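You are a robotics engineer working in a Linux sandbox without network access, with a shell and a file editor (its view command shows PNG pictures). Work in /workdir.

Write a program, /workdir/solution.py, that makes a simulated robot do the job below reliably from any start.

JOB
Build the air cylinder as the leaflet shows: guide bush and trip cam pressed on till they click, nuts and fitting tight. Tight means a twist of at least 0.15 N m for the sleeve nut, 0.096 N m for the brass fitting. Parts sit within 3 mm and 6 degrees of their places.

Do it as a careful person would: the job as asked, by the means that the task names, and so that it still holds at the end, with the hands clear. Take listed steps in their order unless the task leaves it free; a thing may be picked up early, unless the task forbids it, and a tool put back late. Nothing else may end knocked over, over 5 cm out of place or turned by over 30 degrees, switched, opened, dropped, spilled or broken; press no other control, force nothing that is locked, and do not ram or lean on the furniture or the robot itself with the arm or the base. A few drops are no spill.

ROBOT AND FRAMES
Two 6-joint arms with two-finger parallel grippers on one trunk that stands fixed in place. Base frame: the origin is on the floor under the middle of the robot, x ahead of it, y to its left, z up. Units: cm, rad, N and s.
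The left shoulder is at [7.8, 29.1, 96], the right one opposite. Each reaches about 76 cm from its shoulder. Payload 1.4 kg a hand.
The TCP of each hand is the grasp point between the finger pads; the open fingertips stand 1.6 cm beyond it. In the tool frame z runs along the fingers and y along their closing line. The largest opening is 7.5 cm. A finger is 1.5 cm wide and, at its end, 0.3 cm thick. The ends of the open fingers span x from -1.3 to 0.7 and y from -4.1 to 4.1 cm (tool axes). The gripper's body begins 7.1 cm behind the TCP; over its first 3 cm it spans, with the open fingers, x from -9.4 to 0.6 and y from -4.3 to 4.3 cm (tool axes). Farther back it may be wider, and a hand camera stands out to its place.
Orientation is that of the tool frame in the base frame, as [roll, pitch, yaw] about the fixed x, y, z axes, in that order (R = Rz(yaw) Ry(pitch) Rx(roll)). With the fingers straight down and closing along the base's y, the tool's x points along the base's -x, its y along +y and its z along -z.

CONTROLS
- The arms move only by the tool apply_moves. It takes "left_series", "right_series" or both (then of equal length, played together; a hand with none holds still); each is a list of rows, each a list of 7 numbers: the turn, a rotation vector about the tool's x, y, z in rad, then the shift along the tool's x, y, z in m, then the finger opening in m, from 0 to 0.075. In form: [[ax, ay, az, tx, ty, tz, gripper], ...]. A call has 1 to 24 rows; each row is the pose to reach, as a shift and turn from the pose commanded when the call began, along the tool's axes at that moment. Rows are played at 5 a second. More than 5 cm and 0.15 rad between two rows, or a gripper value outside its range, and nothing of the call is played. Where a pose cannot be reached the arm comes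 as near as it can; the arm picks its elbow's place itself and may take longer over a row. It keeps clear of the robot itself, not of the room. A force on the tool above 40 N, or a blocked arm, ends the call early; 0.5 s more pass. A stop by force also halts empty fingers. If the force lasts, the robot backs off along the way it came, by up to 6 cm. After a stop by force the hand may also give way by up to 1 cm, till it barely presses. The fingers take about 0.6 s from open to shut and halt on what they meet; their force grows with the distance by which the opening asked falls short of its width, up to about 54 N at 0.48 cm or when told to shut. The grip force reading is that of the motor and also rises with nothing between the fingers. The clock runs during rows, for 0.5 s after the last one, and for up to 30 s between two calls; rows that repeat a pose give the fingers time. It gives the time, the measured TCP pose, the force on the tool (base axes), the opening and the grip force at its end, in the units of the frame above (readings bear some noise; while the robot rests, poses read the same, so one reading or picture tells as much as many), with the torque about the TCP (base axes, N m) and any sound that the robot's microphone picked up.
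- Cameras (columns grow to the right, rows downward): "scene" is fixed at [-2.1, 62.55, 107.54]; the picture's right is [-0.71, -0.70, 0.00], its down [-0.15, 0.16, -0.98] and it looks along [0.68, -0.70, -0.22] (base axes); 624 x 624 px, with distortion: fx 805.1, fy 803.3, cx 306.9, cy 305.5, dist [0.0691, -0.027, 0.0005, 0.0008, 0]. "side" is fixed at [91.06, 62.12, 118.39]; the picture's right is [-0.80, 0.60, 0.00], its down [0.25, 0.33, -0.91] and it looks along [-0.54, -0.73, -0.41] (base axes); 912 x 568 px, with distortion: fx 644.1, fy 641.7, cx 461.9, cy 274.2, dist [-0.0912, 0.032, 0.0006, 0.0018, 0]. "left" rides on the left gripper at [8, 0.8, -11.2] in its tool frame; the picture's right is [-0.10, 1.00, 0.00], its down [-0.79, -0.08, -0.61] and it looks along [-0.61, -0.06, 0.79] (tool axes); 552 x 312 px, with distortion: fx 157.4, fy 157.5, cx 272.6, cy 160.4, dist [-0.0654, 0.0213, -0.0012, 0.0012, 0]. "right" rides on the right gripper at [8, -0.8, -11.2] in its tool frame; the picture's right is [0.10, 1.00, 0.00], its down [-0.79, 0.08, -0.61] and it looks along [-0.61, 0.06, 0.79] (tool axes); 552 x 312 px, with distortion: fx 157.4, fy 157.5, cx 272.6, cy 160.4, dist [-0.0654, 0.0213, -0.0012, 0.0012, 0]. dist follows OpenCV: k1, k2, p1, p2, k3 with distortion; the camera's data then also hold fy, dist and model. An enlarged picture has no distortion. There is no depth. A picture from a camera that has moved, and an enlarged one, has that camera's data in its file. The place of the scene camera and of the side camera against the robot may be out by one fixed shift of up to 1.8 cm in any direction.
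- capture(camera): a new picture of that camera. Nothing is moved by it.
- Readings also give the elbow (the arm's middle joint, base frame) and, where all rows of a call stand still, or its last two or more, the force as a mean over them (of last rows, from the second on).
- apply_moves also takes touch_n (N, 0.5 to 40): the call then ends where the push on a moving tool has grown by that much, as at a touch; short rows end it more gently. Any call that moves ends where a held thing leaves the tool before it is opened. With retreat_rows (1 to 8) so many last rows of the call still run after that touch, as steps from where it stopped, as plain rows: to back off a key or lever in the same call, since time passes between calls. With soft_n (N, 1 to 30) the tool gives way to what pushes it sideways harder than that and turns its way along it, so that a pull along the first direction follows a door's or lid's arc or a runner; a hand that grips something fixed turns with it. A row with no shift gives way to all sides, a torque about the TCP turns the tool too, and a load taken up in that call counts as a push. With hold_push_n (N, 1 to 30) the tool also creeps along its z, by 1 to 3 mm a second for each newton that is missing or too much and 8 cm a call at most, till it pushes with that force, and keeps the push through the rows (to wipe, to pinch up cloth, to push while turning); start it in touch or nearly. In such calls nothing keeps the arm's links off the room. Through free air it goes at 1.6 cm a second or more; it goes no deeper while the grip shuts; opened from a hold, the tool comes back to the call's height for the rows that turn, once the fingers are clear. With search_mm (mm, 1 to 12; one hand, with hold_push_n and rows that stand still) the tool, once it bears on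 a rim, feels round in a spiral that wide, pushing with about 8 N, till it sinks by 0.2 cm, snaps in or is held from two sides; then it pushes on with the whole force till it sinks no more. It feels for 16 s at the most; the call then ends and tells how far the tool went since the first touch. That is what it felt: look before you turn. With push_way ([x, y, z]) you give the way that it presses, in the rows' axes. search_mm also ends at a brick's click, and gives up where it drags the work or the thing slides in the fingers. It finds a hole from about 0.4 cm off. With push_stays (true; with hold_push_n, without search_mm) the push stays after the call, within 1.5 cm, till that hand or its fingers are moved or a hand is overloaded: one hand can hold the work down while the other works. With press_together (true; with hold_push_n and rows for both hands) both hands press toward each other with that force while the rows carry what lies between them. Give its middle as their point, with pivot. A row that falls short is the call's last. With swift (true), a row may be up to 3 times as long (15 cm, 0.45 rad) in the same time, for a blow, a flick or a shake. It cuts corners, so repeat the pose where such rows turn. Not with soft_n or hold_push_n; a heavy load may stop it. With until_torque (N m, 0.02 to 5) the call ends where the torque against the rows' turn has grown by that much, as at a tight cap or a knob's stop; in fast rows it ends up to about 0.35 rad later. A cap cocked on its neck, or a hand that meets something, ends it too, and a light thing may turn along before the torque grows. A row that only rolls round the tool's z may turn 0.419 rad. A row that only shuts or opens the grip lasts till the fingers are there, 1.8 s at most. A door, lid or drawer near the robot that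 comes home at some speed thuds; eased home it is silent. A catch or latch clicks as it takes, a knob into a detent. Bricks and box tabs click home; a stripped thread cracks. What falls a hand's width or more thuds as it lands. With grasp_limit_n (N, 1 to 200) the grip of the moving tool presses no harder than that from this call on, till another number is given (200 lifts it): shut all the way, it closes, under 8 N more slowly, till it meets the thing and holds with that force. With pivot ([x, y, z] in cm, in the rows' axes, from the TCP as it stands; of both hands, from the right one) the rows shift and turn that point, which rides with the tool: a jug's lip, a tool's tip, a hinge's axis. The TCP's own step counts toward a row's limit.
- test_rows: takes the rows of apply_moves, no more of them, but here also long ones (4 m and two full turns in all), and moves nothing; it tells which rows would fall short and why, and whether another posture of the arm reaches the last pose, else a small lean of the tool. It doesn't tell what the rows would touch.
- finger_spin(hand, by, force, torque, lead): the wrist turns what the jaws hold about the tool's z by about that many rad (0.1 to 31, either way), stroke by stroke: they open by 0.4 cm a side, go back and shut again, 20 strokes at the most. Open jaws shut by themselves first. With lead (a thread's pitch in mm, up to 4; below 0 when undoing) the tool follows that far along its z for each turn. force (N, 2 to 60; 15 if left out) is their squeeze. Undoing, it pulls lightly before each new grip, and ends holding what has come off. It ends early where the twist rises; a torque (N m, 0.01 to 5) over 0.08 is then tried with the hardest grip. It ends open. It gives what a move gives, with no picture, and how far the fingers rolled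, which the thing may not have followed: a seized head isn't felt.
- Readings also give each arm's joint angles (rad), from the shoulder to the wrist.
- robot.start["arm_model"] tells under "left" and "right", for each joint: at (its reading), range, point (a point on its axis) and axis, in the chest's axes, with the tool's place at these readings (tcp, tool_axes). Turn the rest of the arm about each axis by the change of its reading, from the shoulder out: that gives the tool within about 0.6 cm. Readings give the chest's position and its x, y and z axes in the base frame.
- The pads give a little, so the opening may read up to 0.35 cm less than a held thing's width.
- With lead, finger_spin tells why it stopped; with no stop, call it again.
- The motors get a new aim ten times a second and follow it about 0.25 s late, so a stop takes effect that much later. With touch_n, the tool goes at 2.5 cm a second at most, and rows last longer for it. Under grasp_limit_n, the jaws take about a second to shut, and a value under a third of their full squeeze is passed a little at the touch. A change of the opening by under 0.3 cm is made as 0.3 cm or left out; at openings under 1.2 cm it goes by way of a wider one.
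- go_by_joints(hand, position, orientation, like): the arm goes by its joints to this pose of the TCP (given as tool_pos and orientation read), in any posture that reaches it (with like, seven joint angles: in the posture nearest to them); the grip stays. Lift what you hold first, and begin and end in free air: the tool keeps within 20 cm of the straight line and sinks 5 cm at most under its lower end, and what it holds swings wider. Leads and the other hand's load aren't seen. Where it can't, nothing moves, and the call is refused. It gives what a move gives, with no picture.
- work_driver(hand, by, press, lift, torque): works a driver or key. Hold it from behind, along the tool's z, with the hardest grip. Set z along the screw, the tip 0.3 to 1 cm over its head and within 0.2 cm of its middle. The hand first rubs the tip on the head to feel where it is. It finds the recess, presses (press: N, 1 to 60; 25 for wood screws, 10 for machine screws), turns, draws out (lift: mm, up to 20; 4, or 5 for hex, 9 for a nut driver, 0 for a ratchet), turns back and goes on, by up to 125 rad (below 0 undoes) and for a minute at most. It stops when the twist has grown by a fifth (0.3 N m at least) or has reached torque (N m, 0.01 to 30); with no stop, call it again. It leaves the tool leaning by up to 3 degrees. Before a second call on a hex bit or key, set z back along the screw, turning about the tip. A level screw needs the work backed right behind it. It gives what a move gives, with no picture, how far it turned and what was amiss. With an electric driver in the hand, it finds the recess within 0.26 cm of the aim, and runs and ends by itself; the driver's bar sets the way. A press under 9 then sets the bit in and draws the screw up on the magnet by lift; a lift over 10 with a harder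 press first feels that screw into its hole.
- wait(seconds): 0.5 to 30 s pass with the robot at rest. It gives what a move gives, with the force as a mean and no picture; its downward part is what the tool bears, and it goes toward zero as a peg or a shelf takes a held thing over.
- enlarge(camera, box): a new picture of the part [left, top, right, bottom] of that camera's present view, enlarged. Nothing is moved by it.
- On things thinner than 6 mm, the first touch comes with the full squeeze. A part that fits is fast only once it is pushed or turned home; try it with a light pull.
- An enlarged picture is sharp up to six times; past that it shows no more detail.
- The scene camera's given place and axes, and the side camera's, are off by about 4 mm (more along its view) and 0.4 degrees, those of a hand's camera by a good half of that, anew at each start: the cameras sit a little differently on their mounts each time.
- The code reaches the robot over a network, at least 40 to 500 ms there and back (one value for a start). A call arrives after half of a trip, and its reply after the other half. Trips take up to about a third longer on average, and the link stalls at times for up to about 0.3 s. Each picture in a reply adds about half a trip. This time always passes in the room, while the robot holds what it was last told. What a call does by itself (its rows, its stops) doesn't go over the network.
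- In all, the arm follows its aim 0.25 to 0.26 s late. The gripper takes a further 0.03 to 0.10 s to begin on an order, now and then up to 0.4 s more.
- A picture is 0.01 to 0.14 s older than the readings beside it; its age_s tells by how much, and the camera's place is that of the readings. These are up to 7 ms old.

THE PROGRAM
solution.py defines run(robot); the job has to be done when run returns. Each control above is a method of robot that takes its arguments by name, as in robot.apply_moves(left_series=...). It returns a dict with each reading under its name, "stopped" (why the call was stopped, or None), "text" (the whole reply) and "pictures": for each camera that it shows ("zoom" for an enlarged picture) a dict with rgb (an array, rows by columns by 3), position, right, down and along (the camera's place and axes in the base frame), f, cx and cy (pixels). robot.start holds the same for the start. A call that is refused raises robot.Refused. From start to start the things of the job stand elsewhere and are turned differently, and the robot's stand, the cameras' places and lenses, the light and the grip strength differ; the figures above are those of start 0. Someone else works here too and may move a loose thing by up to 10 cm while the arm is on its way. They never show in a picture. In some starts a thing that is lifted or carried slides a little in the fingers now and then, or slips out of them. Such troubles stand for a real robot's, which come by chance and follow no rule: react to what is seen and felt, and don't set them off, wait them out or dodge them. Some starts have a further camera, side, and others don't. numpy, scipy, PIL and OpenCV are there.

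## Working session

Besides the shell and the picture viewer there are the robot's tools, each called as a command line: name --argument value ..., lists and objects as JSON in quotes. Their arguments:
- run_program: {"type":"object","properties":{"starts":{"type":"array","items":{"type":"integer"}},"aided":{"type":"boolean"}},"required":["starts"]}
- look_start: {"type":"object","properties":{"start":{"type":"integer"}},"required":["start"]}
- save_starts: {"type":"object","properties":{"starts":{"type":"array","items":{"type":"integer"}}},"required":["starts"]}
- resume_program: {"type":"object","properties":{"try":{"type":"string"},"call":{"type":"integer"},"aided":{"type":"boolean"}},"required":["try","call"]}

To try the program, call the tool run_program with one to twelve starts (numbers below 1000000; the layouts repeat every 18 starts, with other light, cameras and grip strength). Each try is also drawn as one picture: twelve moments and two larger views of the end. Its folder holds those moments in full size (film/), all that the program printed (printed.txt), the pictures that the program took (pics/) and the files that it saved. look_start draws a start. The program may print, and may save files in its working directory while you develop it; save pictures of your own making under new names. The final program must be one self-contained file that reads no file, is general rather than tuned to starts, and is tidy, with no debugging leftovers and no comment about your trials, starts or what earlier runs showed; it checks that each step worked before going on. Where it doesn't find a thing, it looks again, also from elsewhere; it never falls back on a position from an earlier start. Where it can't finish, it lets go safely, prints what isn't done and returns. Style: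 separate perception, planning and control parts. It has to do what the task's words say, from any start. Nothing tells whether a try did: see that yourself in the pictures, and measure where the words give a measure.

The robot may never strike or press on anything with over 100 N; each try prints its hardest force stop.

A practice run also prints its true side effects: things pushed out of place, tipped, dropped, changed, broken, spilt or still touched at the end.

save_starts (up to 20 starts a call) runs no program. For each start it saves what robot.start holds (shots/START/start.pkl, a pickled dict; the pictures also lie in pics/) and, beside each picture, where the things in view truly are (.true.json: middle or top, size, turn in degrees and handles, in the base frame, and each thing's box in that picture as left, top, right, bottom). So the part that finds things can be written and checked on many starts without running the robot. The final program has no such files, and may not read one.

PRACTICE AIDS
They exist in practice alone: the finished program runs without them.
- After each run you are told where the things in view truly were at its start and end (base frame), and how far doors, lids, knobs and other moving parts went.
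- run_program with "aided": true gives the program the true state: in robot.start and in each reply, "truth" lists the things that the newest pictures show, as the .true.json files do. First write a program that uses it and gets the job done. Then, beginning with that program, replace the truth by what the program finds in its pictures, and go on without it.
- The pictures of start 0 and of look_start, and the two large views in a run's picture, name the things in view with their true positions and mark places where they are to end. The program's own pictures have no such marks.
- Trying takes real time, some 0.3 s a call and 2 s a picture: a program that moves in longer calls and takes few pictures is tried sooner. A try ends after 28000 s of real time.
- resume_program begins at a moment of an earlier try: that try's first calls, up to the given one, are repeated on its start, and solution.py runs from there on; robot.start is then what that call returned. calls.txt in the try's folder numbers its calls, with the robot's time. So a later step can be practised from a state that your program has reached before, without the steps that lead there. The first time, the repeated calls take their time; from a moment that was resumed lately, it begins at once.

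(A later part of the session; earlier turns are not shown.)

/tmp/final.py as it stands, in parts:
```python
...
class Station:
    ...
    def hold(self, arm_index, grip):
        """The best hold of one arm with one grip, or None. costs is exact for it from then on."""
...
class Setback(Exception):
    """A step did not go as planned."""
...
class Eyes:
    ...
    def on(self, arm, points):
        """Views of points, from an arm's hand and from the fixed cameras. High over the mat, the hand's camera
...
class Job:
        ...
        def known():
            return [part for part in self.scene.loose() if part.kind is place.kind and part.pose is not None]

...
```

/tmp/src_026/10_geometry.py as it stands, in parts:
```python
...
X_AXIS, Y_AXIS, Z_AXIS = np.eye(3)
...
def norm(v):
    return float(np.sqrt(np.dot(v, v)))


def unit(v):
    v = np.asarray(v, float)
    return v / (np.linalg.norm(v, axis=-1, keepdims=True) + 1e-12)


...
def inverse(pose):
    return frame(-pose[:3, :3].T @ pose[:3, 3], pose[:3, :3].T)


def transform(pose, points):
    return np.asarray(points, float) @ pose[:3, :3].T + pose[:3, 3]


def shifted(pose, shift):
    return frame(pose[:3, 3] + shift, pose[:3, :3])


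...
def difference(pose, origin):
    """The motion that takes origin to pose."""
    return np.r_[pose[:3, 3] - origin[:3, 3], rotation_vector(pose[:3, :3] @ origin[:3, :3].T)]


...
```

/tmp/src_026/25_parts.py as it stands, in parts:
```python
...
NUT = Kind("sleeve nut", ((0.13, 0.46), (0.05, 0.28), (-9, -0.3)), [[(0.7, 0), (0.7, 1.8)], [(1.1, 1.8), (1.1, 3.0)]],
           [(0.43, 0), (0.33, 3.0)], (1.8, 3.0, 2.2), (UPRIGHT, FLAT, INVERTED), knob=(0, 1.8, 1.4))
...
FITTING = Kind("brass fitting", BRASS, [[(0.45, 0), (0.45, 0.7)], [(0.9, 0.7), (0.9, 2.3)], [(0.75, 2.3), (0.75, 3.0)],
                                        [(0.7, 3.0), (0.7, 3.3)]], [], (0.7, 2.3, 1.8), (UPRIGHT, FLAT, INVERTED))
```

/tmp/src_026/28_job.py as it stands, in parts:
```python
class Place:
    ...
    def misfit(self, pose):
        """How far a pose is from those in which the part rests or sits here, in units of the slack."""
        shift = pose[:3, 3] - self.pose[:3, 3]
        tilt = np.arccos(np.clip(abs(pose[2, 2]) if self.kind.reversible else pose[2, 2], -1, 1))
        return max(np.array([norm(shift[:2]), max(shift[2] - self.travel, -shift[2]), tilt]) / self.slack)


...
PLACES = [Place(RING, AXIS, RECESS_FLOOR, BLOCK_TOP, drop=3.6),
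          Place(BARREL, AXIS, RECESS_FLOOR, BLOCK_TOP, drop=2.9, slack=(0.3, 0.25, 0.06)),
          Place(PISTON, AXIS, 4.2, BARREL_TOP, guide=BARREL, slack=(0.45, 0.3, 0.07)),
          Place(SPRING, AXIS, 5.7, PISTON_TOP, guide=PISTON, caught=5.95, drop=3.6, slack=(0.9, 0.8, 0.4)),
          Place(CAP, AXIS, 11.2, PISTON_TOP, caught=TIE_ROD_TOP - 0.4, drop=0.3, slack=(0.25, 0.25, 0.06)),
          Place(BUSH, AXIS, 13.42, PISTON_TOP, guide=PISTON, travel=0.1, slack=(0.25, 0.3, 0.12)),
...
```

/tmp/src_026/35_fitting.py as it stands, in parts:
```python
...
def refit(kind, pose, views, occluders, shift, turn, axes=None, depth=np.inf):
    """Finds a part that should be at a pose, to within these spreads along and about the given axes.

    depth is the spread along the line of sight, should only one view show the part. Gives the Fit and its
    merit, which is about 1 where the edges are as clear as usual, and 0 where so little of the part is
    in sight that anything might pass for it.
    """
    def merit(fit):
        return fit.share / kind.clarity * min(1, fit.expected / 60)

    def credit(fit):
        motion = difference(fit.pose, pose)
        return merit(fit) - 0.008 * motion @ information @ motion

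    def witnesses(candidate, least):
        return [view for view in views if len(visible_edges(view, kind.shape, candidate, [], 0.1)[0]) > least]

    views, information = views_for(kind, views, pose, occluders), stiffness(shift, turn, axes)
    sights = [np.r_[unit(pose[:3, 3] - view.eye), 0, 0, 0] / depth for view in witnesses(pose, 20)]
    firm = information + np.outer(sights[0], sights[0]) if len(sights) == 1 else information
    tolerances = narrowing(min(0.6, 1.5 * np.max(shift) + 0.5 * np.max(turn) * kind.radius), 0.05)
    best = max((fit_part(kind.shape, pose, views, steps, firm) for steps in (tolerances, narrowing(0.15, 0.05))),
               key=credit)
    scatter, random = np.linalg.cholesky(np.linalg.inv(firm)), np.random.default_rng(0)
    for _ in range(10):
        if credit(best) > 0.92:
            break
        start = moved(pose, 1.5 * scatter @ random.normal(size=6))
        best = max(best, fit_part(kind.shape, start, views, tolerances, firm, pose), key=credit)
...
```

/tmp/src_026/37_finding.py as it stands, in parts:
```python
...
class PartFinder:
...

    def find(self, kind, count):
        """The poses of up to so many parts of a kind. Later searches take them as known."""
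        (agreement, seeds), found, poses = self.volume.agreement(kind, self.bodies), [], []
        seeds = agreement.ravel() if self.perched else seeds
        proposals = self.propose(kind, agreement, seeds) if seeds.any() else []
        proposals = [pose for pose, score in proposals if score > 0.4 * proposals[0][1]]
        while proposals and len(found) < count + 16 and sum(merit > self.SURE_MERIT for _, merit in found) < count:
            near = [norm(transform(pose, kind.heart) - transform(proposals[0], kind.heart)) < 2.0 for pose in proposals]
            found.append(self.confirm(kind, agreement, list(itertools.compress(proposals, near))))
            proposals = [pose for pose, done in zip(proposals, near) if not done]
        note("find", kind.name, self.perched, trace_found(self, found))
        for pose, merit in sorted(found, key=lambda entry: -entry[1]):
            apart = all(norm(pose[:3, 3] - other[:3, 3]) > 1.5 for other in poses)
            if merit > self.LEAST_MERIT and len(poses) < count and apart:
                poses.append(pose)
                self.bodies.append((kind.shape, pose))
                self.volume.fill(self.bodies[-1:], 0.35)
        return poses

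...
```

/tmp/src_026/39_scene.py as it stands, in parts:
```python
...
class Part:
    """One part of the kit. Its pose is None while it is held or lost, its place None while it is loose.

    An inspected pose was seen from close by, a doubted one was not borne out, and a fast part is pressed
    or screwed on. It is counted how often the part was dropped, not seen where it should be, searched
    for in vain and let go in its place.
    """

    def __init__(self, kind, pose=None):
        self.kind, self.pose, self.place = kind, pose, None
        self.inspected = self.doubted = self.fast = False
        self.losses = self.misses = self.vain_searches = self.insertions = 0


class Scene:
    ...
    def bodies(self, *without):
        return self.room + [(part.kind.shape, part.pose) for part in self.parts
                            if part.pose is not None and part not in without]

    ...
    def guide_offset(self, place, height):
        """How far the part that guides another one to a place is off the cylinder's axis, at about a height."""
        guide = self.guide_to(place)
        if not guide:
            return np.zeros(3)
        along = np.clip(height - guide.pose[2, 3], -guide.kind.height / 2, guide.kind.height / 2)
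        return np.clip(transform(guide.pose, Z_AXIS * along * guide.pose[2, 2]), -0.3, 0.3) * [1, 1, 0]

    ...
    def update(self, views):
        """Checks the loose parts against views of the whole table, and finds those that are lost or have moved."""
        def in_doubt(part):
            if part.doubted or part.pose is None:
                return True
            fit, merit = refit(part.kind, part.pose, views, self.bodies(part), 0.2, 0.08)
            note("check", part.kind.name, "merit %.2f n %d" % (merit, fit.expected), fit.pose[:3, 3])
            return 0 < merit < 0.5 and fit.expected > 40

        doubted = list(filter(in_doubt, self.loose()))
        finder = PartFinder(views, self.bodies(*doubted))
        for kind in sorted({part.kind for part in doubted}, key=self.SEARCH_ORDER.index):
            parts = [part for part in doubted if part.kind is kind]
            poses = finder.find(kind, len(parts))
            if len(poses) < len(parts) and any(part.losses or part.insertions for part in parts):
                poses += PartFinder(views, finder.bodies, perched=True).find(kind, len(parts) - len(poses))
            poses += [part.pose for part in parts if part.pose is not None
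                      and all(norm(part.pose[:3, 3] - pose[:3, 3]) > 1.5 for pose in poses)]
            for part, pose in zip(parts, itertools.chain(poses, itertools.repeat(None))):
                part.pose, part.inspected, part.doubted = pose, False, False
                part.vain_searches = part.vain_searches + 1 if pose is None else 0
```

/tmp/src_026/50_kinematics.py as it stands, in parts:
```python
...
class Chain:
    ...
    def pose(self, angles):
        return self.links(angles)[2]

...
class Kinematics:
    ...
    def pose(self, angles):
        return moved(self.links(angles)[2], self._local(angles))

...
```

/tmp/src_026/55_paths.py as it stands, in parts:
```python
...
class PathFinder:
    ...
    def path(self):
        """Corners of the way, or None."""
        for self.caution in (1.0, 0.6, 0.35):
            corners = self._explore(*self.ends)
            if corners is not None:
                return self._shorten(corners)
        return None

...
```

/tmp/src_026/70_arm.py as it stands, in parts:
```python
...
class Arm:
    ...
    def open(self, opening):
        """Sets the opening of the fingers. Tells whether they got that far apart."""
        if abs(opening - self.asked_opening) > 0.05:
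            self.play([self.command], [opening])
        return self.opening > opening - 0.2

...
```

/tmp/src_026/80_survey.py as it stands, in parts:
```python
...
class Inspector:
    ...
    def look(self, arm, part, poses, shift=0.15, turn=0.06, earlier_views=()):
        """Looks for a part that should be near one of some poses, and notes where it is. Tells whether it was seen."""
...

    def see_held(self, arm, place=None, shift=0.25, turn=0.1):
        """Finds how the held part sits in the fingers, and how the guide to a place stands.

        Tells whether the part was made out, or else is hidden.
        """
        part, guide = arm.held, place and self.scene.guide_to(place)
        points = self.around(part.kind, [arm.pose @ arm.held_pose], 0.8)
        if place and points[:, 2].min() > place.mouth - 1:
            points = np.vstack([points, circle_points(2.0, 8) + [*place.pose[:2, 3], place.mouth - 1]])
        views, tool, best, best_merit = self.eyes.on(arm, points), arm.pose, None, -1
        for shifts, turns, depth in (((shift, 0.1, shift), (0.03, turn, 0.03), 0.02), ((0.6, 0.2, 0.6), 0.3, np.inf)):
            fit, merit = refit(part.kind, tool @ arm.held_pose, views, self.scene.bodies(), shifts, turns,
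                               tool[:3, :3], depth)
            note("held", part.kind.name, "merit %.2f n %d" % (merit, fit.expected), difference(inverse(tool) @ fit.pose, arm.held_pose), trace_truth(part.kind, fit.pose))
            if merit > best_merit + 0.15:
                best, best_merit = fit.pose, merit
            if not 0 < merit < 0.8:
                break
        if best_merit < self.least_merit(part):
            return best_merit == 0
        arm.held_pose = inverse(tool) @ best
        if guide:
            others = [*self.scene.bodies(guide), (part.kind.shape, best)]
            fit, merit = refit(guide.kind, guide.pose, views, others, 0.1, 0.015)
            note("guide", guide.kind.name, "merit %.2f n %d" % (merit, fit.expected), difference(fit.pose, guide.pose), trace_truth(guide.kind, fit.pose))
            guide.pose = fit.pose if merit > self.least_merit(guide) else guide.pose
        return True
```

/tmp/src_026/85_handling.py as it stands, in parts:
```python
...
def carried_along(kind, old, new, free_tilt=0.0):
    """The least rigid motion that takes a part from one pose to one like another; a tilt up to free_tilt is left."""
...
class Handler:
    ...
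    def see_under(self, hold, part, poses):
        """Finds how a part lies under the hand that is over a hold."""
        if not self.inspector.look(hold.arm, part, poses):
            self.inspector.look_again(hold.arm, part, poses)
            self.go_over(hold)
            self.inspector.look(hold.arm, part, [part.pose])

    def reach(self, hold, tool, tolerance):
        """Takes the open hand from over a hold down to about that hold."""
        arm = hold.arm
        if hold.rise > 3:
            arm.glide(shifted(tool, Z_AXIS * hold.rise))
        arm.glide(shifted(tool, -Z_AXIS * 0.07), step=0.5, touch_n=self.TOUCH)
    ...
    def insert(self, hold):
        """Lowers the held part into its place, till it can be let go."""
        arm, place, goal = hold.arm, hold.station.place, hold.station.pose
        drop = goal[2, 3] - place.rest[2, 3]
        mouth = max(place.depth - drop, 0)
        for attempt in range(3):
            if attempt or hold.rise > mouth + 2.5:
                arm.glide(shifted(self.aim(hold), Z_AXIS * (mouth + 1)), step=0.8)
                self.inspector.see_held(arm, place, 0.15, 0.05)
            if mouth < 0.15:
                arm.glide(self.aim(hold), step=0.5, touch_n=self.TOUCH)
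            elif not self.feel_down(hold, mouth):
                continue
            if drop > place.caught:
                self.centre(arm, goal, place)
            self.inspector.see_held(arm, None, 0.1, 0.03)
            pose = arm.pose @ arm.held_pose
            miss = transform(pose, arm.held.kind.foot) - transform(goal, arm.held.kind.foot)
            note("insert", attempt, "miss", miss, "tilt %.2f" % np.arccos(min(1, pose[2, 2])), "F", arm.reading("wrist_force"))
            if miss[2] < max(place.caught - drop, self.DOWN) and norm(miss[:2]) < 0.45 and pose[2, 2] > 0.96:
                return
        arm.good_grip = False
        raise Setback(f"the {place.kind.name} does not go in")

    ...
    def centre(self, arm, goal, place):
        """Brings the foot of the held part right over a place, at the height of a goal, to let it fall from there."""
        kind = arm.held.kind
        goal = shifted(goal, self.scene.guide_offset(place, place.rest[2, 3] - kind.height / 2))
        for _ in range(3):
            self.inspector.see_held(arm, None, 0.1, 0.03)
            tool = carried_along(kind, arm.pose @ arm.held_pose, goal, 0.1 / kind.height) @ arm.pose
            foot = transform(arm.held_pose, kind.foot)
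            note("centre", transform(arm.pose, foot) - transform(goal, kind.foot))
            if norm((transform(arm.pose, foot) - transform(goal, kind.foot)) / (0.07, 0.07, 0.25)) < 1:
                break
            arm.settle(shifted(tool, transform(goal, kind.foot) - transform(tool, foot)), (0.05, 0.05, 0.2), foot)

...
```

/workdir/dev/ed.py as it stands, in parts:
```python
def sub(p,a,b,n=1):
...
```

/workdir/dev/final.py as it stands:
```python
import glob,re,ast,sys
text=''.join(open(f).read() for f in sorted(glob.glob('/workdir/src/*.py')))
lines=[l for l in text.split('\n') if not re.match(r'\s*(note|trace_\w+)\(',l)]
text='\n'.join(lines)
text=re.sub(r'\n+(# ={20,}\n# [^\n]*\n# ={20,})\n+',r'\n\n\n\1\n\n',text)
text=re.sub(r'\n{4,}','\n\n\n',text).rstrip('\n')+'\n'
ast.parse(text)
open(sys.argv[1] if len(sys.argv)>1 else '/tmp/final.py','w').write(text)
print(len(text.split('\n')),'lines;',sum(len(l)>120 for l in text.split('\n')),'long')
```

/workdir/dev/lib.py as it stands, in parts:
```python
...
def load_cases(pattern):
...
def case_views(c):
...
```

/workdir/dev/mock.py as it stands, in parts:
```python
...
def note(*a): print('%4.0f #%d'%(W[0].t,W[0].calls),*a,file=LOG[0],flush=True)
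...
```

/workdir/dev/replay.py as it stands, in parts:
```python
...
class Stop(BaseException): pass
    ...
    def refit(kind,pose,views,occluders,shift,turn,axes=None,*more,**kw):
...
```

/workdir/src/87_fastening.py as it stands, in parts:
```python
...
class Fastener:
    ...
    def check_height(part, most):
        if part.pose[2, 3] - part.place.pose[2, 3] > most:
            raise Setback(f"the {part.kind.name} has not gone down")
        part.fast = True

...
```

```bash
cd /workdir && export OMP_NUM_THREADS=1 OPENBLAS_NUM_THREADS=1; cat > /tmp/h3.py <<'E'
exec(open('/workdir/dev/lib.py').read())
fs=sorted(os.path.basename(f)[:-4] for f in glob.glob('/workdir/cases/02[35]_start*.pkl'))
n=0
for f in fs:
    C=[c for c in load_cases(f) if c['who']=='held']
    for a,c in zip(C,C[1:]):
        if np.max(c['shift'])<0.5 or a['n']!=c['n']: continue
        best=c['merit'] if c['merit']>a['merit']+0.15 else a['merit']
        if not 0<c['merit']<0.8: continue
        vs=case_views(c); T=inverse(c['tool']); n+=1
        fit,m=refit(c['kind'],shifted(c['pose'],c['tool'][:3,2]*1.1),vs,c['occluders'],(0.35,0.1,0.35),(0.03,0.15,0.03),c['axes'])
        print(f,c['n'],c['kind'].name,'%.2f %.2f -> %.2f'%(a['merit'],c['merit'],m),difference(T@fit.pose,T@c['pose']),'WINS' if m>best+0.15 else '',flush=True)
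print(n)
E
(timeout 400 python3 /tmp/h3.py > /tmp/h3.out 2>&1 &) ; cat > /tmp/pin.py <<'E'
exec(open('/workdir/dev/lib.py').read())
for f in ['026_start98_15','026_start98_14','023_start4_1[5-9]','023_start1_1[5-6]','025_start56_2*','025_start57_1[5-9]']:
    C=[c for c in load_cases(f) if c['who']!='held' and c['kind'] in (NUT,FITTING)]
    seen=set()
    for c in C:
        P=[p for p in PLACES if p.kind is c['kind'] and p.misfit(c['fit'])<2]
        if not P or c['n'] in seen: continue
        seen.add(c['n']); p=P[0]; vs=case_views(c)
        fit,m=refit(c['kind'],shifted(p.pose,Z_AXIS*(c['fit'][2,3]-p.pose[2,3])),vs,c['occluders'],(0.005,0.005,0.25),0.003)
        print(f,c['n'],c['who'],'free %.2f'%c['merit'],(c['fit']-p.pose)[:3,3],'pinned %.2f'%m,(fit.pose-p.pose)[:3,3],flush=True)
E
timeout 200 python3 /tmp/pin.py | cut -c1-160; cat /tmp/h3.out
```

```text
Traceback (most recent call last):
  File "/tmp/pin.py", line 3, in <module>
    C=[c for c in load_cases(f) if c['who']!='held' and c['kind'] in (NUT,FITTING)]
                                                        ~^^^^^^^^
KeyError: 'kind'
```

```bash
cd /workdir && export OMP_NUM_THREADS=1 OPENBLAS_NUM_THREADS=1; sed -i "s/c\['who'\]!='held' and c\['kind'\] in/c['who']!='held' and c.get('kind') in/" /tmp/pin.py; timeout 200 python3 /tmp/pin.py | cut -c1-160; cat /tmp/h3.out
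```

```text
026_start98_15 1350 lying free 0.78 [-0.029  0.112  0.171] pinned 0.46 [-0.    -0.     0.319]
026_start98_15 1379 lying free 0.71 [-0.106 -0.167  0.24 ] pinned 0.53 [ 0.007 -0.007  0.017]
026_start98_15 1384 lying free 0.71 [-0.12  -0.184  0.265] pinned 0.52 [ 0.005 -0.005  0.019]
026_start98_15 1398 lying free 0.72 [-0.078 -0.13   0.185] pinned 0.53 [-0.005 -0.001  0.012]
026_start98_15 1406 lying free 0.68 [-0.089 -0.149  0.204] pinned 0.51 [-0.004 -0.002  0.013]
026_start98_15 1421 lying free 0.70 [-0.087 -0.143  0.202] pinned 0.52 [-0.005 -0.001  0.01 ]
026_start98_15 1426 lying free 0.68 [-0.079 -0.136  0.184] pinned 0.52 [-0.005 -0.     0.003]
026_start98_15 1441 lying free 0.68 [-0.096 -0.159  0.208] pinned 0.68 [-0.02   0.009 -0.096]
026_start98_15 1446 lying free 0.67 [-0.121 -0.188  0.249] pinned 0.48 [-0.007  0.     0.012]
026_start98_15 1460 lying free 0.68 [-0.106 -0.174  0.238] pinned 0.67 [-0.02   0.009 -0.086]
026_start98_15 1465 lying free 0.67 [-0.109 -0.177  0.239] pinned 0.66 [-0.019  0.01  -0.086]
026_start98_15 1480 lying free 0.72 [-0.087 -0.149  0.208] pinned 0.72 [-0.019  0.009 -0.105]
026_start98_15 1485 lying free 0.68 [-0.109 -0.17   0.22 ] pinned 0.71 [-0.019  0.01  -0.099]
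026_start98_15 1500 lying free 0.71 [-0.101 -0.163  0.219] pinned 0.73 [-0.019  0.01  -0.083]
026_start98_15 1505 lying free 0.69 [-0.102 -0.17   0.203] pinned 0.73 [-0.017  0.009 -0.114]
026_start98_15 1521 lying free 0.72 [-0.099 -0.156  0.209] pinned 0.74 [-0.02   0.011 -0.09 ]
026_start98_14 1310 lying free 0.95 [-0.086  0.204  0.227] pinned 0.45 [-0.007  0.001  0.667]
026_start98_14 1316 lying free 0.75 [0.013 0.184 0.38 ] pinned 0.45 [-0.006  0.003  0.617]
026_start98_14 1345 lying free 0.75 [-0.026  0.114  0.161] pinned 0.46 [ 0.001 -0.001  0.311]
023_start4_1[5-9] 978 lying free 0.81 [-0.054 -0.075  0.082] pinned 0.74 [-0.011 -0.007  0.083]
023_start4_1[5-9] 994 lying free 0.93 [-0.054 -0.09  -0.032] pinned 0.67 [-0.002 -0.002  0.066]
023_start4_1[5-9] 1000 lying free 0.70 [-0.038 -0.094  0.069] pinned 0.57 [0.003 0.015 0.007]
023_start4_1[5-9] 1023 lying free 0.64 [-0.01   0.022 -0.009] pinned 0.63 [-0.003  0.011 -0.017]
023_start4_1[5-9] 1029 lying free 0.80 [-0.055 -0.092  0.133] pinned 0.68 [-0.011 -0.023  0.129]
023_start4_1[5-9] 1050 lying free 0.81 [-0.045 -0.083  0.04 ] pinned 0.65 [ 0.008 -0.02   0.008]
023_start4_1[5-9] 1056 lying free 0.65 [-0.019 -0.041  0.065] pinned 0.61 [0.004 0.013 0.04 ]
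023_start4_1[5-9] 1075 lying free 0.79 [-0.044 -0.092 -0.025] pinned 0.63 [ 0.004  0.014 -0.049]
023_start1_1[5-6] 755 lying free 0.88 [0.017 0.024 0.078] pinned 0.85 [0.01  0.008 0.079]
023_start1_1[5-6] 775 lying free 1.08 [ 0.023 -0.006 -0.038] pinned 1.06 [ 0.016 -0.003 -0.038]
023_start1_1[5-6] 780 lying free 0.91 [0.013 0.038 0.046] pinned 0.82 [0.01  0.019 0.052]
023_start1_1[5-6] 798 lying free 1.05 [ 0.017  0.03  -0.019] pinned 0.99 [ 0.014  0.017 -0.017]
025_start56_2* 1446 lying free 1.00 [0.091 0.075 0.262] pinned 0.86 [ 0.012 -0.006  0.31 ]
025_start56_2* 1450 lying free 0.97 [0.043 0.158 0.268] pinned 0.76 [0.01  0.004 0.298]
025_start56_2* 1499 lying free 0.89 [ 0.04   0.165 -0.007] pinned 0.88 [0.003 0.003 0.018]
023_start0_4 203 spring 0.42 0.35 -> 0.98 [-0.035 -0.036  0.117 -0.002  0.01   0.004] WINS
023_start0_6 267 guide bush 0.33 0.50 -> 0.35 [ 0.323 -0.157  0.663 -0.026  0.184  0.043] 
023_start11_4 207 spring 0.56 0.50 -> 0.93 [-0.038 -0.01   0.046 -0.007 -0.06   0.006] WINS
023_start12_5 285 front cap 0.58 0.57 -> 0.36 [-0.263  0.003  0.229  0.006 -0.038  0.024] 
023_start12_5 338 front cap 0.54 0.62 -> 0.53 [-0.187 -0.024  0.065  0.021  0.032  0.01 ] 
023_start2_4 223 spring 0.55 0.55 -> 1.07 [-0.081  0.106  0.241 -0.026 -0.024  0.021] WINS
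023_start2_4 227 spring 0.56 0.56 -> 1.09 [-0.091  0.108  0.154 -0.028 -0.013  0.023] WINS
023_start4_8 425 washer 0.15 0.49 -> 0.00 [-0.309 -0.028  0.888  0.001 -0.085 -0.   ] 
025_start56_11 556 sleeve nut 0.77 0.77 -> 0.76 [-0.05  -0.025  0.017  0.016 -0.014  0.017] 
025_start56_14 1042 sleeve nut 0.76 0.76 -> 0.76 [-0.088  0.007  0.037  0.     0.015  0.012] 
025_start56_14 1049 sleeve nut 0.71 0.63 -> 0.64 [ 0.09  -0.01   0.028 -0.    -0.033  0.005] 
025_start56_2 134 barrel 0.78 0.78 -> 0.79 [ 0.031  0.028  0.06  -0.002  0.006 -0.002] 
025_start56_3 212 piston 0.78 0.78 -> 0.77 [-0.007  0.027 -0.1   -0.005  0.006  0.004] 
025_start56_3 218 piston 0.78 0.78 -> 0.75 [ 0.014 -0.01  -0.002 -0.004 -0.     0.003] 
025_start56_5 291 front cap 0.75 0.75 -> 0.76 [ 0.016  0.002  0.034 -0.001  0.005  0.001] 
025_start56_5 301 front cap 0.61 0.60 -> 0.60 [ 0.034  0.006 -0.041 -0.009 -0.002 -0.003] 
025_start56_9 465 washer 0.79 0.79 -> 0.52 [ 0.092 -0.054  0.262 -0.014  0.303  0.012] 
025_start57_1 99 buffer ring 0.74 0.76 -> 0.76 [ 0.054  0.016 -0.013  0.02   0.014  0.023] 
025_start57_1 104 buffer ring 0.70 0.69 -> 0.75 [-0.018  0.017  0.026 -0.02   0.006 -0.023] 
025_start57_10 482 washer 0.79 0.70 -> 0.41 [-0.561  0.049  0.782  0.005 -0.068 -0.   ] 
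025_start57_5 269 front cap 0.76 0.76 -> 0.76 [-0.052  0.014 -0.024 -0.001  0.001  0.001] 
025_start57_5 280 front cap 0.69 0.69 -> 0.48 [-0.173  0.01   0.132 -0.004 -0.044 -0.001] 
025_start57_6 305 guide bush 0.79 0.79 -> 0.41 [-0.662  0.052  0.709 -0.001 -0.142 -0.   ] 
025_start57_7 369 washer 0.79 0.56 -> 0.59 [-0.154  0.01   0.203 -0.002 -0.152  0.002] 
```

```bash
cd /workdir && cat > /tmp/ed27.py <<'E'
exec(open('/workdir/dev/ed.py').read())
sub('src/35_fitting.py','''    depth is the spread along the line of sight, should only one view show the part. Gives the Fit and its
    merit, which is about 1 where the edges are as clear as usual, and 0 where so little of the part is
    in sight that anything might pass for it.''','''    depth is the spread along the line of sight, should the part be shown from one side only. Gives the Fit
    and its merit, which is about 1 where the edges are as clear as usual, and 0 where so little of the part
    is in sight that anything might pass for it.''')
sub('src/35_fitting.py','''    sights = [np.r_[unit(pose[:3, 3] - view.eye), 0, 0, 0] / depth for view in witnesses(pose, 20)]
    firm = information + np.outer(sights[0], sights[0]) if len(sights) == 1 else information
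''','''    sights = [np.r_[unit(pose[:3, 3] - view.eye), 0, 0, 0] for view in witnesses(pose, 20)]
    one_sided = sights and all(sight @ sights[0] > 0.95 for sight in sights)
    firm = information + np.outer(sights[0], sights[0]) / depth ** 2 if one_sided else information
''')
sub('src/37_finding.py','''    def find(self, kind, count):
        """The poses of up to so many parts of a kind. Later searches take them as known."""''','''    def find(self, kind, count, leniency=0.0):
        """The poses of up to so many parts of a kind. Later searches take them as known."""''')
sub('src/37_finding.py','merit > self.LEAST_MERIT and','merit > self.LEAST_MERIT - leniency and')
sub('src/39_scene.py','''            poses = finder.find(kind, len(parts))
''','''            leniency = 0.04 * min(3, max(part.vain_searches for part in parts))
            poses = finder.find(kind, len(parts), leniency)
''')
sub('src/39_scene.py','.find(kind, len(parts) - len(poses))','.find(kind, len(parts) - len(poses), leniency)')
sub('src/39_scene.py','''    or screwed on. It is counted how often the part was dropped, not seen where it should be, searched
    for in vain and let go in its place.''','''    or screwed on. It is counted how often the part was dropped, not seen where it should be, searched
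    for in vain, let go in its place and seen too high on its thread.''')
sub('src/39_scene.py','self.vain_searches = self.insertions = 0','self.vain_searches = self.insertions = self.stalls = 0')
sub('src/80_survey.py','''    def see_held(self, arm, place=None, shift=0.25, turn=0.1):
        """Finds how the held part sits in the fingers, and how the guide to a place stands.

        Tells whether the part was made out, or else is hidden.
        """''','''    def gauge_height(self, part):
        """Finds from the last views how high a part is on its thread. The known axis settles its depth in them."""
        on_axis = shifted(part.place.pose, Z_AXIS * (part.pose - part.place.pose)[2, 3])
        fit, merit = refit(part.kind, on_axis, self.last_views, self.scene.bodies(part), (0.005, 0.005, 0.25), 0.003)
        note("gauge", "merit %.2f free %.2f pinned %.2f" % (merit, (part.pose - part.place.pose)[2, 3], (fit.pose - part.place.pose)[2, 3]))
        if merit > 0.4:
            part.pose = shifted(part.pose, Z_AXIS * (fit.pose - part.pose)[2, 3])

    def see_held(self, arm, place=None, shift=0.25, turn=0.1):
        """Finds how the held part sits in the fingers, and how the guide to a place stands.

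        The part is sought close to where it sat, then in a wider round, then as if it had slid toward the
        fingertips. Tells whether it was made out, or else is hidden.
        """''')
sub('src/80_survey.py','''        for shifts, turns, depth in (((shift, 0.1, shift), (0.03, turn, 0.03), 0.02), ((0.6, 0.2, 0.6), 0.3, np.inf)):
            fit, merit = refit(part.kind, tool @ arm.held_pose, views, self.scene.bodies(), shifts, turns,
                               tool[:3, :3], depth)
''','''        for slide, shifts, turns, depth in ((0.0, (shift, 0.1, shift), (0.03, turn, 0.03), 0.02),
                                            (0.0, (0.6, 0.2, 0.6), 0.3, np.inf),
                                            (1.1, (0.35, 0.1, 0.35), (0.03, 0.15, 0.03), np.inf)):
            fit, merit = refit(part.kind, tool @ shifted(arm.held_pose, Z_AXIS * slide), views, self.scene.bodies(),
                               shifts, turns, tool[:3, :3], depth)
''')
sub('src/85_handling.py','''        """Brings the foot of the held part right over a place, at the height of a goal, to let it fall from there."""
''','''        """Brings the foot of the held part right over a place, at the height of a goal, to let it fall from there.

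        A part that cannot be made out, or that something holds up, is not pushed on.
        """
''')
sub('src/85_handling.py','''            self.inspector.see_held(arm, None, 0.1, 0.03)
            tool = carried_along(kind, arm.pose @ arm.held_pose, goal, 0.1 / kind.height) @ arm.pose
            foot = transform(arm.held_pose, kind.foot)
            note("centre", transform(arm.pose, foot) - transform(goal, kind.foot))
            if norm((transform(arm.pose, foot) - transform(goal, kind.foot)) / (0.07, 0.07, 0.25)) < 1:
                break
''','''            seen = self.inspector.see_held(arm, None, 0.1, 0.03)
            tool = carried_along(kind, arm.pose @ arm.held_pose, goal, 0.1 / kind.height) @ arm.pose
            foot = transform(arm.held_pose, kind.foot)
            miss = transform(arm.pose, foot) - transform(goal, kind.foot)
            note("centre", miss, seen)
            if norm(miss / (0.07, 0.07, 0.25)) < 1 or (attempt and (not seen or miss[2] > 0.5)):
                break
''')
sub('src/85_handling.py','''        goal = shifted(goal, self.scene.guide_offset(place, place.rest[2, 3] - kind.height / 2))
        for _ in range(3):''','''        goal = shifted(goal, self.scene.guide_offset(place, place.rest[2, 3] - kind.height / 2))
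        for attempt in range(3):''')
sub('src/85_handling.py','''        A part that cannot be made out, or that something holds up, is not pushed on.''','''        It stops where the part then cannot be made out, or something holds it up.''')
sub('src/87_fastening.py','''            self.inspector.look(hold.arm, part, poses)
            return
        part.place = None
        self.handler.see_under(hold, part, poses)
        if place.misfit(part.pose) > 2:
            raise Setback(f"the {part.kind.name} has left its place")
        part.place = place
''','''            self.inspector.look(hold.arm, part, poses)
        else:
            part.place = None
            self.handler.see_under(hold, part, poses)
            if place.misfit(part.pose) > 2:
                raise Setback(f"the {part.kind.name} has left its place")
            part.place = place
        if place.twist and part.inspected:
            self.inspector.gauge_height(part)
''')
sub('src/87_fastening.py','''        if part.pose[2, 3] - part.place.pose[2, 3] > most:
            raise''','''        """Checks that a part has gone down its thread; less strictly where further turning has changed nothing."""
        if part.pose[2, 3] - part.place.pose[2, 3] > most + 0.06 * min(part.stalls, 3):
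            part.stalls += 1
            raise''')
E
python3 /tmp/ed27.py && grep -n "def shifted" -A4 src/10_geometry.py && python3 dev/final.py /tmp/final_027.py && sed -n 130,150p dev/mock.py | cut -c1-220; tail -5 /tmp/h3.out; grep -c WINS /tmp/h3.out; grep WINS /tmp/h3.out | grep -v spring
```

```text
68:def shifted(pose, shift):
69-    return frame(pose[:3, 3] + shift, pose[:3, :3])
70-
71-
72-def turned(pose, matrix, about):
3021 lines; 0 long
        return s.reply(**extra)
def find_kit(views): return W[0].o
def find_room(views,o): return W[0].room[2:]
def fit_mount(p,o,mount): return Fit(mount,None,1,1)
def find_pose(self,views,information,doubt,**b):
    w=W[0]; c=views[0].camera
    return Fit(w.tool(c)@w.mount[c] if c in w.mount else views[0].pose,np.diag([.03]*3+[.001]*3)**2,500,400)
Eyes.find_pose=find_pose
def nearest_pose(kind,t,pose):
    true=t.pose@FLIP if kind.reversible and t.pose[:3,2]@pose[:3,2]<0 else t.pose
    return carried_along(kind,pose,true)@pose
def refit(kind,pose,views,occluders,shift,turn,axes=None,depth=None):
    w=W[0]; t=min((t for t in w.things if t.kind is kind),key=lambda t:norm(t.pose[:3,3]-pose[:3,3])); true=nearest_pose(kind,t,pose); d=difference(true,pose)
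    if norm(d[:3])<3*np.max(shift)+.1 and norm(d[3:])<3*np.max(turn)+.05 and w.rng.random()>w.faults/4:
        k=4 if w.rng.random()<w.faults else 1
        return Fit(moved(true,w.rng.normal(size=6)*([.03*k]*3+[.005]*3)),np.eye(6)*1e-4,300,200),0.85
    return Fit(pose,np.eye(6),300,50),0.3
class PartFinder:
    def __init__(s,views,bodies,perched=False): s.bodies,s.perched=list(bodies),perched
    def find(s,kind,count):
        P=[t.pose for t in W[0].things if t.kind is kind and perched(t)==s.perched and not any(b is kind.shape and norm(p[:3,3]-t.pose[:3,3])<1 for b,p in s.bodies) and W[0].rng.random()>W[0].faults/3][:count]
025_start80_5 402 front cap 0.70 0.69 -> 0.70 [-0.011 -0.     0.005 -0.001  0.002 -0.   ] 
025_start80_5 413 front cap 0.67 0.67 -> 0.67 [ 0.011 -0.004  0.004  0.001 -0.005  0.   ] 
025_start80_7 503 washer 0.70 0.70 -> 0.73 [-0.005  0.021 -0.019 -0.011  0.047  0.004] 
025_start80_7 509 washer 0.73 0.72 -> 0.57 [-0.335  0.024  0.527  0.005 -0.019 -0.002] 
61
4
```

```bash
cd /workdir && export OMP_NUM_THREADS=1 OPENBLAS_NUM_THREADS=1; sed -i 's/def find(s,kind,count):/def find(s,kind,count,leniency=0):/' dev/mock.py; (timeout 280 python3 dev/mock.py 0 4 > /tmp/m1.out 2>&1 &); timeout 280 python3 dev/mock.py 4 9 > /tmp/m2.out 2>&1; sleep 5; cut -c1-220 /tmp/m1.out | tail -20;  cut -c1-220 /tmp/m2.out | tail -20
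```

```text
9 20s sim 464s calls 564 surveys 11 BAD ['buffer ring', 'barrel', 'piston', 'spring', 'front cap', 'washer', 'washer', 'washer', 'washer', 'guide bush', 'sleeve nut', 'sleeve nut', 'sleeve nut', 'sleeve nut', 'trip cam',
    no buffer ring is to be seen. no buffer ring is to be seen. no buffer ring is to be seen. no buffer ring is to be seen. no buffer ring is to be seen. no buffer ring is to be seen. no buffer ring is to be seen. no buf
```

```bash
cd /workdir && sed -n 112,150p runs/026_start94/log.txt | cut -c1-200; echo; sed -n 205,232p runs/026_start98/log.txt | cut -c1-200
```

```text
1018  265 #147 held barrel merit 1.10 n 643 [-0.002  0.008  0.006 -0.002 -0.001  0.001] 
1018  265 #147 centre [ 0.013 -0.012 -0.089]
1023  265 #150 hand left doubt 0.19 share 0.67 found 595 [-0.001  0.003  0.004  0.    -0.    -0.   ]
1026  265 #151 held barrel merit 1.09 n 643 [-0.001  0.001  0.001 -0.     0.     0.   ] 
1026  265 #151 insert 0 miss [ 0.01  -0.004 -0.097] tilt 0.01 F [0.7, -0.5, 0.2]
1035  272 #156 hand left doubt 0.24 share 0.66 found 674 [-0.01   0.022 -0.015  0.001 -0.     0.001]
1037  272 #157 lying barrel merit 1.15 [ 0.009  0.027 -0.047 -0.001 -0.001 -0.   ] 
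1037  272 #157 misfit barrel 0.19 IN
1037  272 #157 STEP 3 put in a piston
1037  272 #157 STATE 3
1037  272 #157 misfit piston 44.70 
1103  272 #157 misfit piston 44.70 
1103  272 #157 SETBACK no way is found to bring the piston to its place 
1131  307 #159 travel left 2 q [-0.326  0.138  1.533  1.275 -0.005 -0.023] lag [ 0.122  0.126 -0.083  0.001  0.002  0.003]
1138  307 #164 hand left doubt 0.22 share 0.78 found 1196 [-0.007 -0.007  0.001  0.    -0.001  0.   ]
1141  312 #165 travel left 2 q [-0.123  0.44   1.334  1.248  0.163  0.961] lag [ 0.008  0.015  0.111 -0.    -0.001 -0.003]
1146  312 #169 hand left doubt 0.24 share 0.72 found 748 [-0.031  0.092 -0.007 -0.     0.001  0.002]
1150  317 #170 travel left 2 q [-0.445  0.486  1.264  1.276 -0.149 -0.911] lag [ 0.032  0.058  0.051 -0.003  0.003 -0.005]
1157  317 #175 hand left doubt 0.21 share 0.70 found 1266 [ 0.045  0.034  0.004  0.    -0.001  0.002]
1161  322 #176 travel left 2 q [-0.536  0.443  1.379  0.93   0.105  0.266] lag [-0.076  0.018  0.005  0.     0.001  0.003]
1165  322 #178 hand left doubt 0.22 share 0.69 found 619 [ 0.019  0.067 -0.018  0.001 -0.001  0.002]
1169  327 #179 travel left 2 q [ 0.195 -0.403  1.11   1.191 -0.011 -0.002] lag [ 0.098  0.02  -0.057  0.002 -0.002  0.004]
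1174  332 #181 travel right 2 q [ 0.563 -0.248  1.919  1.077  0.176  0.515] lag [ 0.12   0.005  0.009  0.002 -0.001 -0.001]
1181  332 #186 hand right doubt 0.49 share 0.74 found 1271 [-0.033  0.037  0.033 -0.001  0.002 -0.001]
1185  337 #187 travel right 2 q [ 0.115  0.301  1.356  1.188 -0.344 -0.905] lag [ 0.009 -0.139  0.009 -0.    -0.002 -0.002]
1192  337 #191 hand right doubt 0.25 share 0.71 found 777 [-0.009 -0.027 -0.024  0.001 -0.    -0.   ]
1195  342 #192 travel right 2 q [0.514 0.493 1.091 1.156 0.163 0.466] lag [-0.054  0.011  0.028 -0.001 -0.002  0.003]
1204  342 #197 hand right doubt 0.30 share 0.68 found 1242 [-0.056  0.096 -0.04  -0.001 -0.001  0.002]
1208  346 #198 travel right 2 q [ 0.579  0.454  1.348  0.902 -0.105 -0.196] lag [ 0.028 -0.021 -0.075 -0.004  0.002 -0.005]
1211  346 #200 hand right doubt 0.28 share 0.66 found 639 [ 0.033 -0.068 -0.031 -0.003  0.001 -0.002]
1216  351 #201 travel right 2 q [-0.205 -0.401  1.102  1.196 -0.009 -0.004] lag [ 0.017 -0.04   0.026 -0.002 -0.002  0.003]
1225  351 #206 check spring merit 1.48 n 415 [-17.715   3.097   2.955]
1228  351 #206 check front cap merit 1.11 n 1972 [-15.595  26.432   1.571]
1229  351 #206 check guide bush merit 1.03 n 440 [ 3.425 29.585  0.236]
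1230  351 #206 check washer merit 1.34 n 276 [-12.509   7.806   1.068]
1231  351 #206 check washer merit 1.31 n 298 [-12.508   2.597   1.076]
1231  351 #206 check washer merit 1.34 n 248 [-12.507  -2.588   1.069]
1232  351 #206 check washer merit 1.37 n 234 [-12.508  -7.793   1.072]
1233  351 #206 check sleeve nut merit 1.17 n 640 [-0.99  16.144  1.067]

1624  467 #303 check spring merit 1.30 n 394 [12.583 19.589  3.018]
1625  467 #303 check front cap merit 0.97 n 2291 [-3.703 16.491  1.596]
1626  467 #303 check guide bush merit 1.18 n 300 [-17.797  21.893   0.93 ]
1626  467 #303 check washer merit 1.23 n 190 [-12.498   7.795   1.076]
1627  467 #303 check washer merit 1.24 n 211 [-12.498   2.595   1.073]
1628  467 #303 check washer merit 1.27 n 203 [-12.504  -2.601   1.073]
1628  467 #303 check washer merit 1.27 n 223 [-12.496  -7.806   1.072]
1629  467 #303 check sleeve nut merit 0.96 n 379 [-14.586 -24.942   1.065]
1630  467 #303 check sleeve nut merit 1.02 n 409 [-18.908 -16.303   1.029]
1630  467 #303 check sleeve nut merit 1.04 n 499 [-11.223 -18.831   1.058]
1631  467 #303 check sleeve nut merit 1.03 n 396 [-13.093  11.386   1.056]
1632  467 #303 check trip cam merit 1.42 n 417 [  4.707 -23.502   1.229]
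1634  467 #303 check brass fitting merit 1.03 n 532 [-17.221  -3.409   0.852]
1865  467 #303 find piston False [(0.21, [-6.6, -0.0, 3.0], [-0.5, 0.9, -0.1]), (0.51, [22.0, 14.3, 4.8], [0.7, -0.2, 0.7]), (0.53, [20.7, -16.1, 4.9], [0.7, -0.0, 0.7]), (0.04, [5.7, 7.0, 0.5], [1.0,
1865  467 #303 misfit piston 66.74 
1877  467 #303 misfit piston 66.74 
1877  467 #303 SETBACK no way is found to bring the piston to its place 
1905  503 #304 travel left 2 q [-0.489  0.379  1.618  1.186  0.307 -1.618] lag [-0.293 -0.021 -0.105 -0.001 -0.005  0.   ]
1911  503 #309 hand left doubt 0.57 share 0.60 found 987 [ 0.058 -0.047  0.048 -0.002 -0.004 -0.   ]
1916  510 #310 travel left 2 q [-0.237  0.526  1.173  1.18   0.525  0.906] lag [ 0.191  0.119 -0.018  0.001  0.006  0.001]
1920  510 #314 hand left doubt 0.21 share 0.61 found 633 [ 0.003 -0.05  -0.022 -0.    -0.001 -0.001]
1922  515 #315 travel left 2 q [-0.781  0.511  1.199  1.019 -0.386 -0.767] lag [ 0.313  0.083  0.069 -0.001  0.009 -0.006]
1927  515 #320 hand left doubt 0.19 share 0.61 found 1075 [ 0.046  0.04  -0.014  0.001 -0.     0.002]
1929  519 #321 travel left 2 q [-0.695  0.675  0.973  1.05  -0.37  -0.699] lag [ 0.071 -0.07   0.178  0.005 -0.005  0.011]
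1931  519 #323 hand left doubt 0.20 share 0.55 found 407 [-0.093 -0.081 -0.007 -0.001 -0.001 -0.003]
1935  524 #324 travel left 2 q [ 0.186 -0.415  1.116  1.191 -0.024 -0.013] lag [-0.232 -0.091  0.014 -0.003 -0.009  0.011]
1941  530 #326 travel right 2 q [-0.702 -0.03   1.897  1.259 -0.309  1.657] lag [ 0.025  0.084 -0.04  -0.003 -0.004  0.009]
1947  530 #331 hand right doubt 0.27 share 0.85 found 671 [ 0.008  0.083 -0.03  -0.001 -0.     0.003]
```

```bash
cd /workdir && cat /tmp/m1.out | cut -c1-400; cat /tmp/m2.out | cut -c1-600; sed -n 148,200p dev/mock.py | cut -c1-260; ps aux | grep mock | head
```

```text
9 20s sim 464s calls 564 surveys 11 BAD ['buffer ring', 'barrel', 'piston', 'spring', 'front cap', 'washer', 'washer', 'washer', 'washer', 'guide bush', 'sleeve nut', 'sleeve nut', 'sleeve nut', 'sleeve nut', 'trip cam', 'brass fitting'] hits {} [] 
    no buffer ring is to be seen. no buffer ring is to be seen. no buffer ring is to be seen. no buffer ring is to be seen. no buffer ring is to be seen. no buffer ring is to be seen. no buffer ring is to be seen. no buffer ring is to be seen. no buffer ring is to be seen. no buffer ring is to be seen. Not done: put in a buffer ring; put in a barrel; put in a piston; put in a spring; put in a front cap; press on the guide bush; put in a washer (4 times); screw on a sleeve nut (4 times); tighten a sleeve nut (8 times); press home again what has popped out (2 times); press on the trip cam; screw
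    def __init__(s,views,bodies,perched=False): s.bodies,s.perched=list(bodies),perched
    def find(s,kind,count,leniency=0):
        P=[t.pose for t in W[0].things if t.kind is kind and perched(t)==s.perched and not any(b is kind.shape and norm(p[:3,3]-t.pose[:3,3])<1 for b,p in s.bodies) and W[0].rng.random()>W[0].faults/3][:count]
        s.bodies+=[(kind.shape,p) for p in P]; return P
def job(a):
    layout,faults=a; seed=int(os.environ.get('SEED',0))*100+layout
    os.makedirs('/tmp/mock',exist_ok=True); LOG[0]=open(f'/tmp/mock/{layout}.txt','w'); w=W[0]=Mock(layout,faults,seed); T0=time.time(); out=io.StringIO()
    try:
        with contextlib.redirect_stdout(out): run(w)
    except Exception: out.write(traceback.format_exc())
    bad=[t.kind.name for t in w.things if not t.place or (t.place.twist and t.tight<t.place.twist) or (t.place.travel and not t.place.twist and not t.clicked)]
    print(layout,'%.0fs sim %.0fs calls %d surveys %d'%(time.time()-T0,w.t,w.calls,w.surveys),'BAD' if bad else 'ok',bad,'hits',w.hits,w.events,'\n   ',out.getvalue().replace('Setback: ','').replace('\n',' ' if 'Traceback' not in out.getvalue() else '\n'),flus
if __name__=='__main__':
    import multiprocessing as mp
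    with mp.Pool(2) as p: p.map(job,[(int(a),float(sys.argv[1])) for a in sys.argv[2:]],1)
agent    16530  0.0  0.0   7696  3200 ?        S    07:12   0:00 timeout 280 python3 dev/mock.py 0 4
agent    16591  0.0  0.0   4320  2620 ?        S    07:13   0:00 grep mock
```

```bash
cd /workdir && export OMP_NUM_THREADS=1 OPENBLAS_NUM_THREADS=1; timeout 330 python3 dev/mock.py 0.08 9 > /tmp/m2.out 2>&1; cut -c1-700 /tmp/m1.out;  cut -c1-900 /tmp/m2.out
```

```text
4 195s sim 1921s calls 1261 surveys 1 ok [] hits {} [] 
    The cylinder is built. 
9 198s sim 2034s calls 1342 surveys 2 ok [] hits {1242: -0.35, 1243: -0.53} ['drop washer'] 
    the washer slipped out of the fingers. The cylinder is built. 
```

```bash
cd /workdir && rm -rf /tmp/src_027 && cp -r src /tmp/src_027 && python3 dev/final.py /workdir/solution.py && cp solution.py /tmp/final_027.py && python3 -c "
import ast,builtins
src=open('/workdir/solution.py').read(); t=ast.parse(src)
defined=set(dir(builtins))
for n in ast.walk(t):
    if isinstance(n,(ast.FunctionDef,ast.ClassDef)): defined.add(n.name)
    elif isinstance(n,ast.Name) and isinstance(n.ctx,(ast.Store,ast.Del)): defined.add(n.id)
    elif isinstance(n,ast.arg): defined.add(n.arg)
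    elif isinstance(n,(ast.Import,ast.ImportFrom)): defined|={(a.asname or a.name).split('.')[0] for a in n.names}
    elif isinstance(n,ast.ExceptHandler) and n.name: defined.add(n.name)
print('undefined',{n.id for n in ast.walk(t) if isinstance(n,ast.Name) and n.id not in defined})
used={n.id for n in ast.walk(t) if isinstance(n,ast.Name) and isinstance(n.ctx,ast.Load)}|{n.attr for n in ast.walk(t) if isinstance(n,ast.Attribute)}
print('unused defs',[n.name for n in ast.walk(t) if isinstance(n,(ast.FunctionDef,ast.ClassDef)) and n.name not in used and not n.name.startswith('__')])
for f in ast.walk(t):
    if isinstance(f,ast.FunctionDef):
        st={n.id for n in ast.walk(f) if isinstance(n,ast.Name) and isinstance(n.ctx,ast.Store)}; ld={n.id for n in ast.walk(f) if isinstance(n,ast.Name) and isinstance(n.ctx,ast.Load)}
        if st-ld-{'_'}: print(f.name,st-ld-{'_'})
"; grep -n "note(\|trace_\|open(\"\|pickle\|start [0-9]\|TODO\|debug" solution.py | head; head -30 solution.py; grep -c "" solution.py
```

```text
3021 lines; 0 long
undefined set()
unused defs []
"""Builds the tie-rod air cylinder of the leaflet.

Lengths are in cm and angles in rad. Unless a name says otherwise, poses are 4 x 4 matrices in
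the kit frame: its origin is on the mat under the cylinder's axis, z points up, and the air
port lies toward -y.
"""
import collections
import contextlib
import copy
import functools
import itertools

import cv2
import numpy as np
from scipy.ndimage import gaussian_filter1d
from scipy.sparse.csgraph import dijkstra
from scipy.spatial import ConvexHull
from scipy.spatial.transform import Rotation


# =============================================================================================
# Geometry
# =============================================================================================

X_AXIS, Y_AXIS, Z_AXIS = np.eye(3)
FLIP = np.diag([1.0, -1, -1, 1])


def norm(v):
    return float(np.sqrt(np.dot(v, v)))
3020
```

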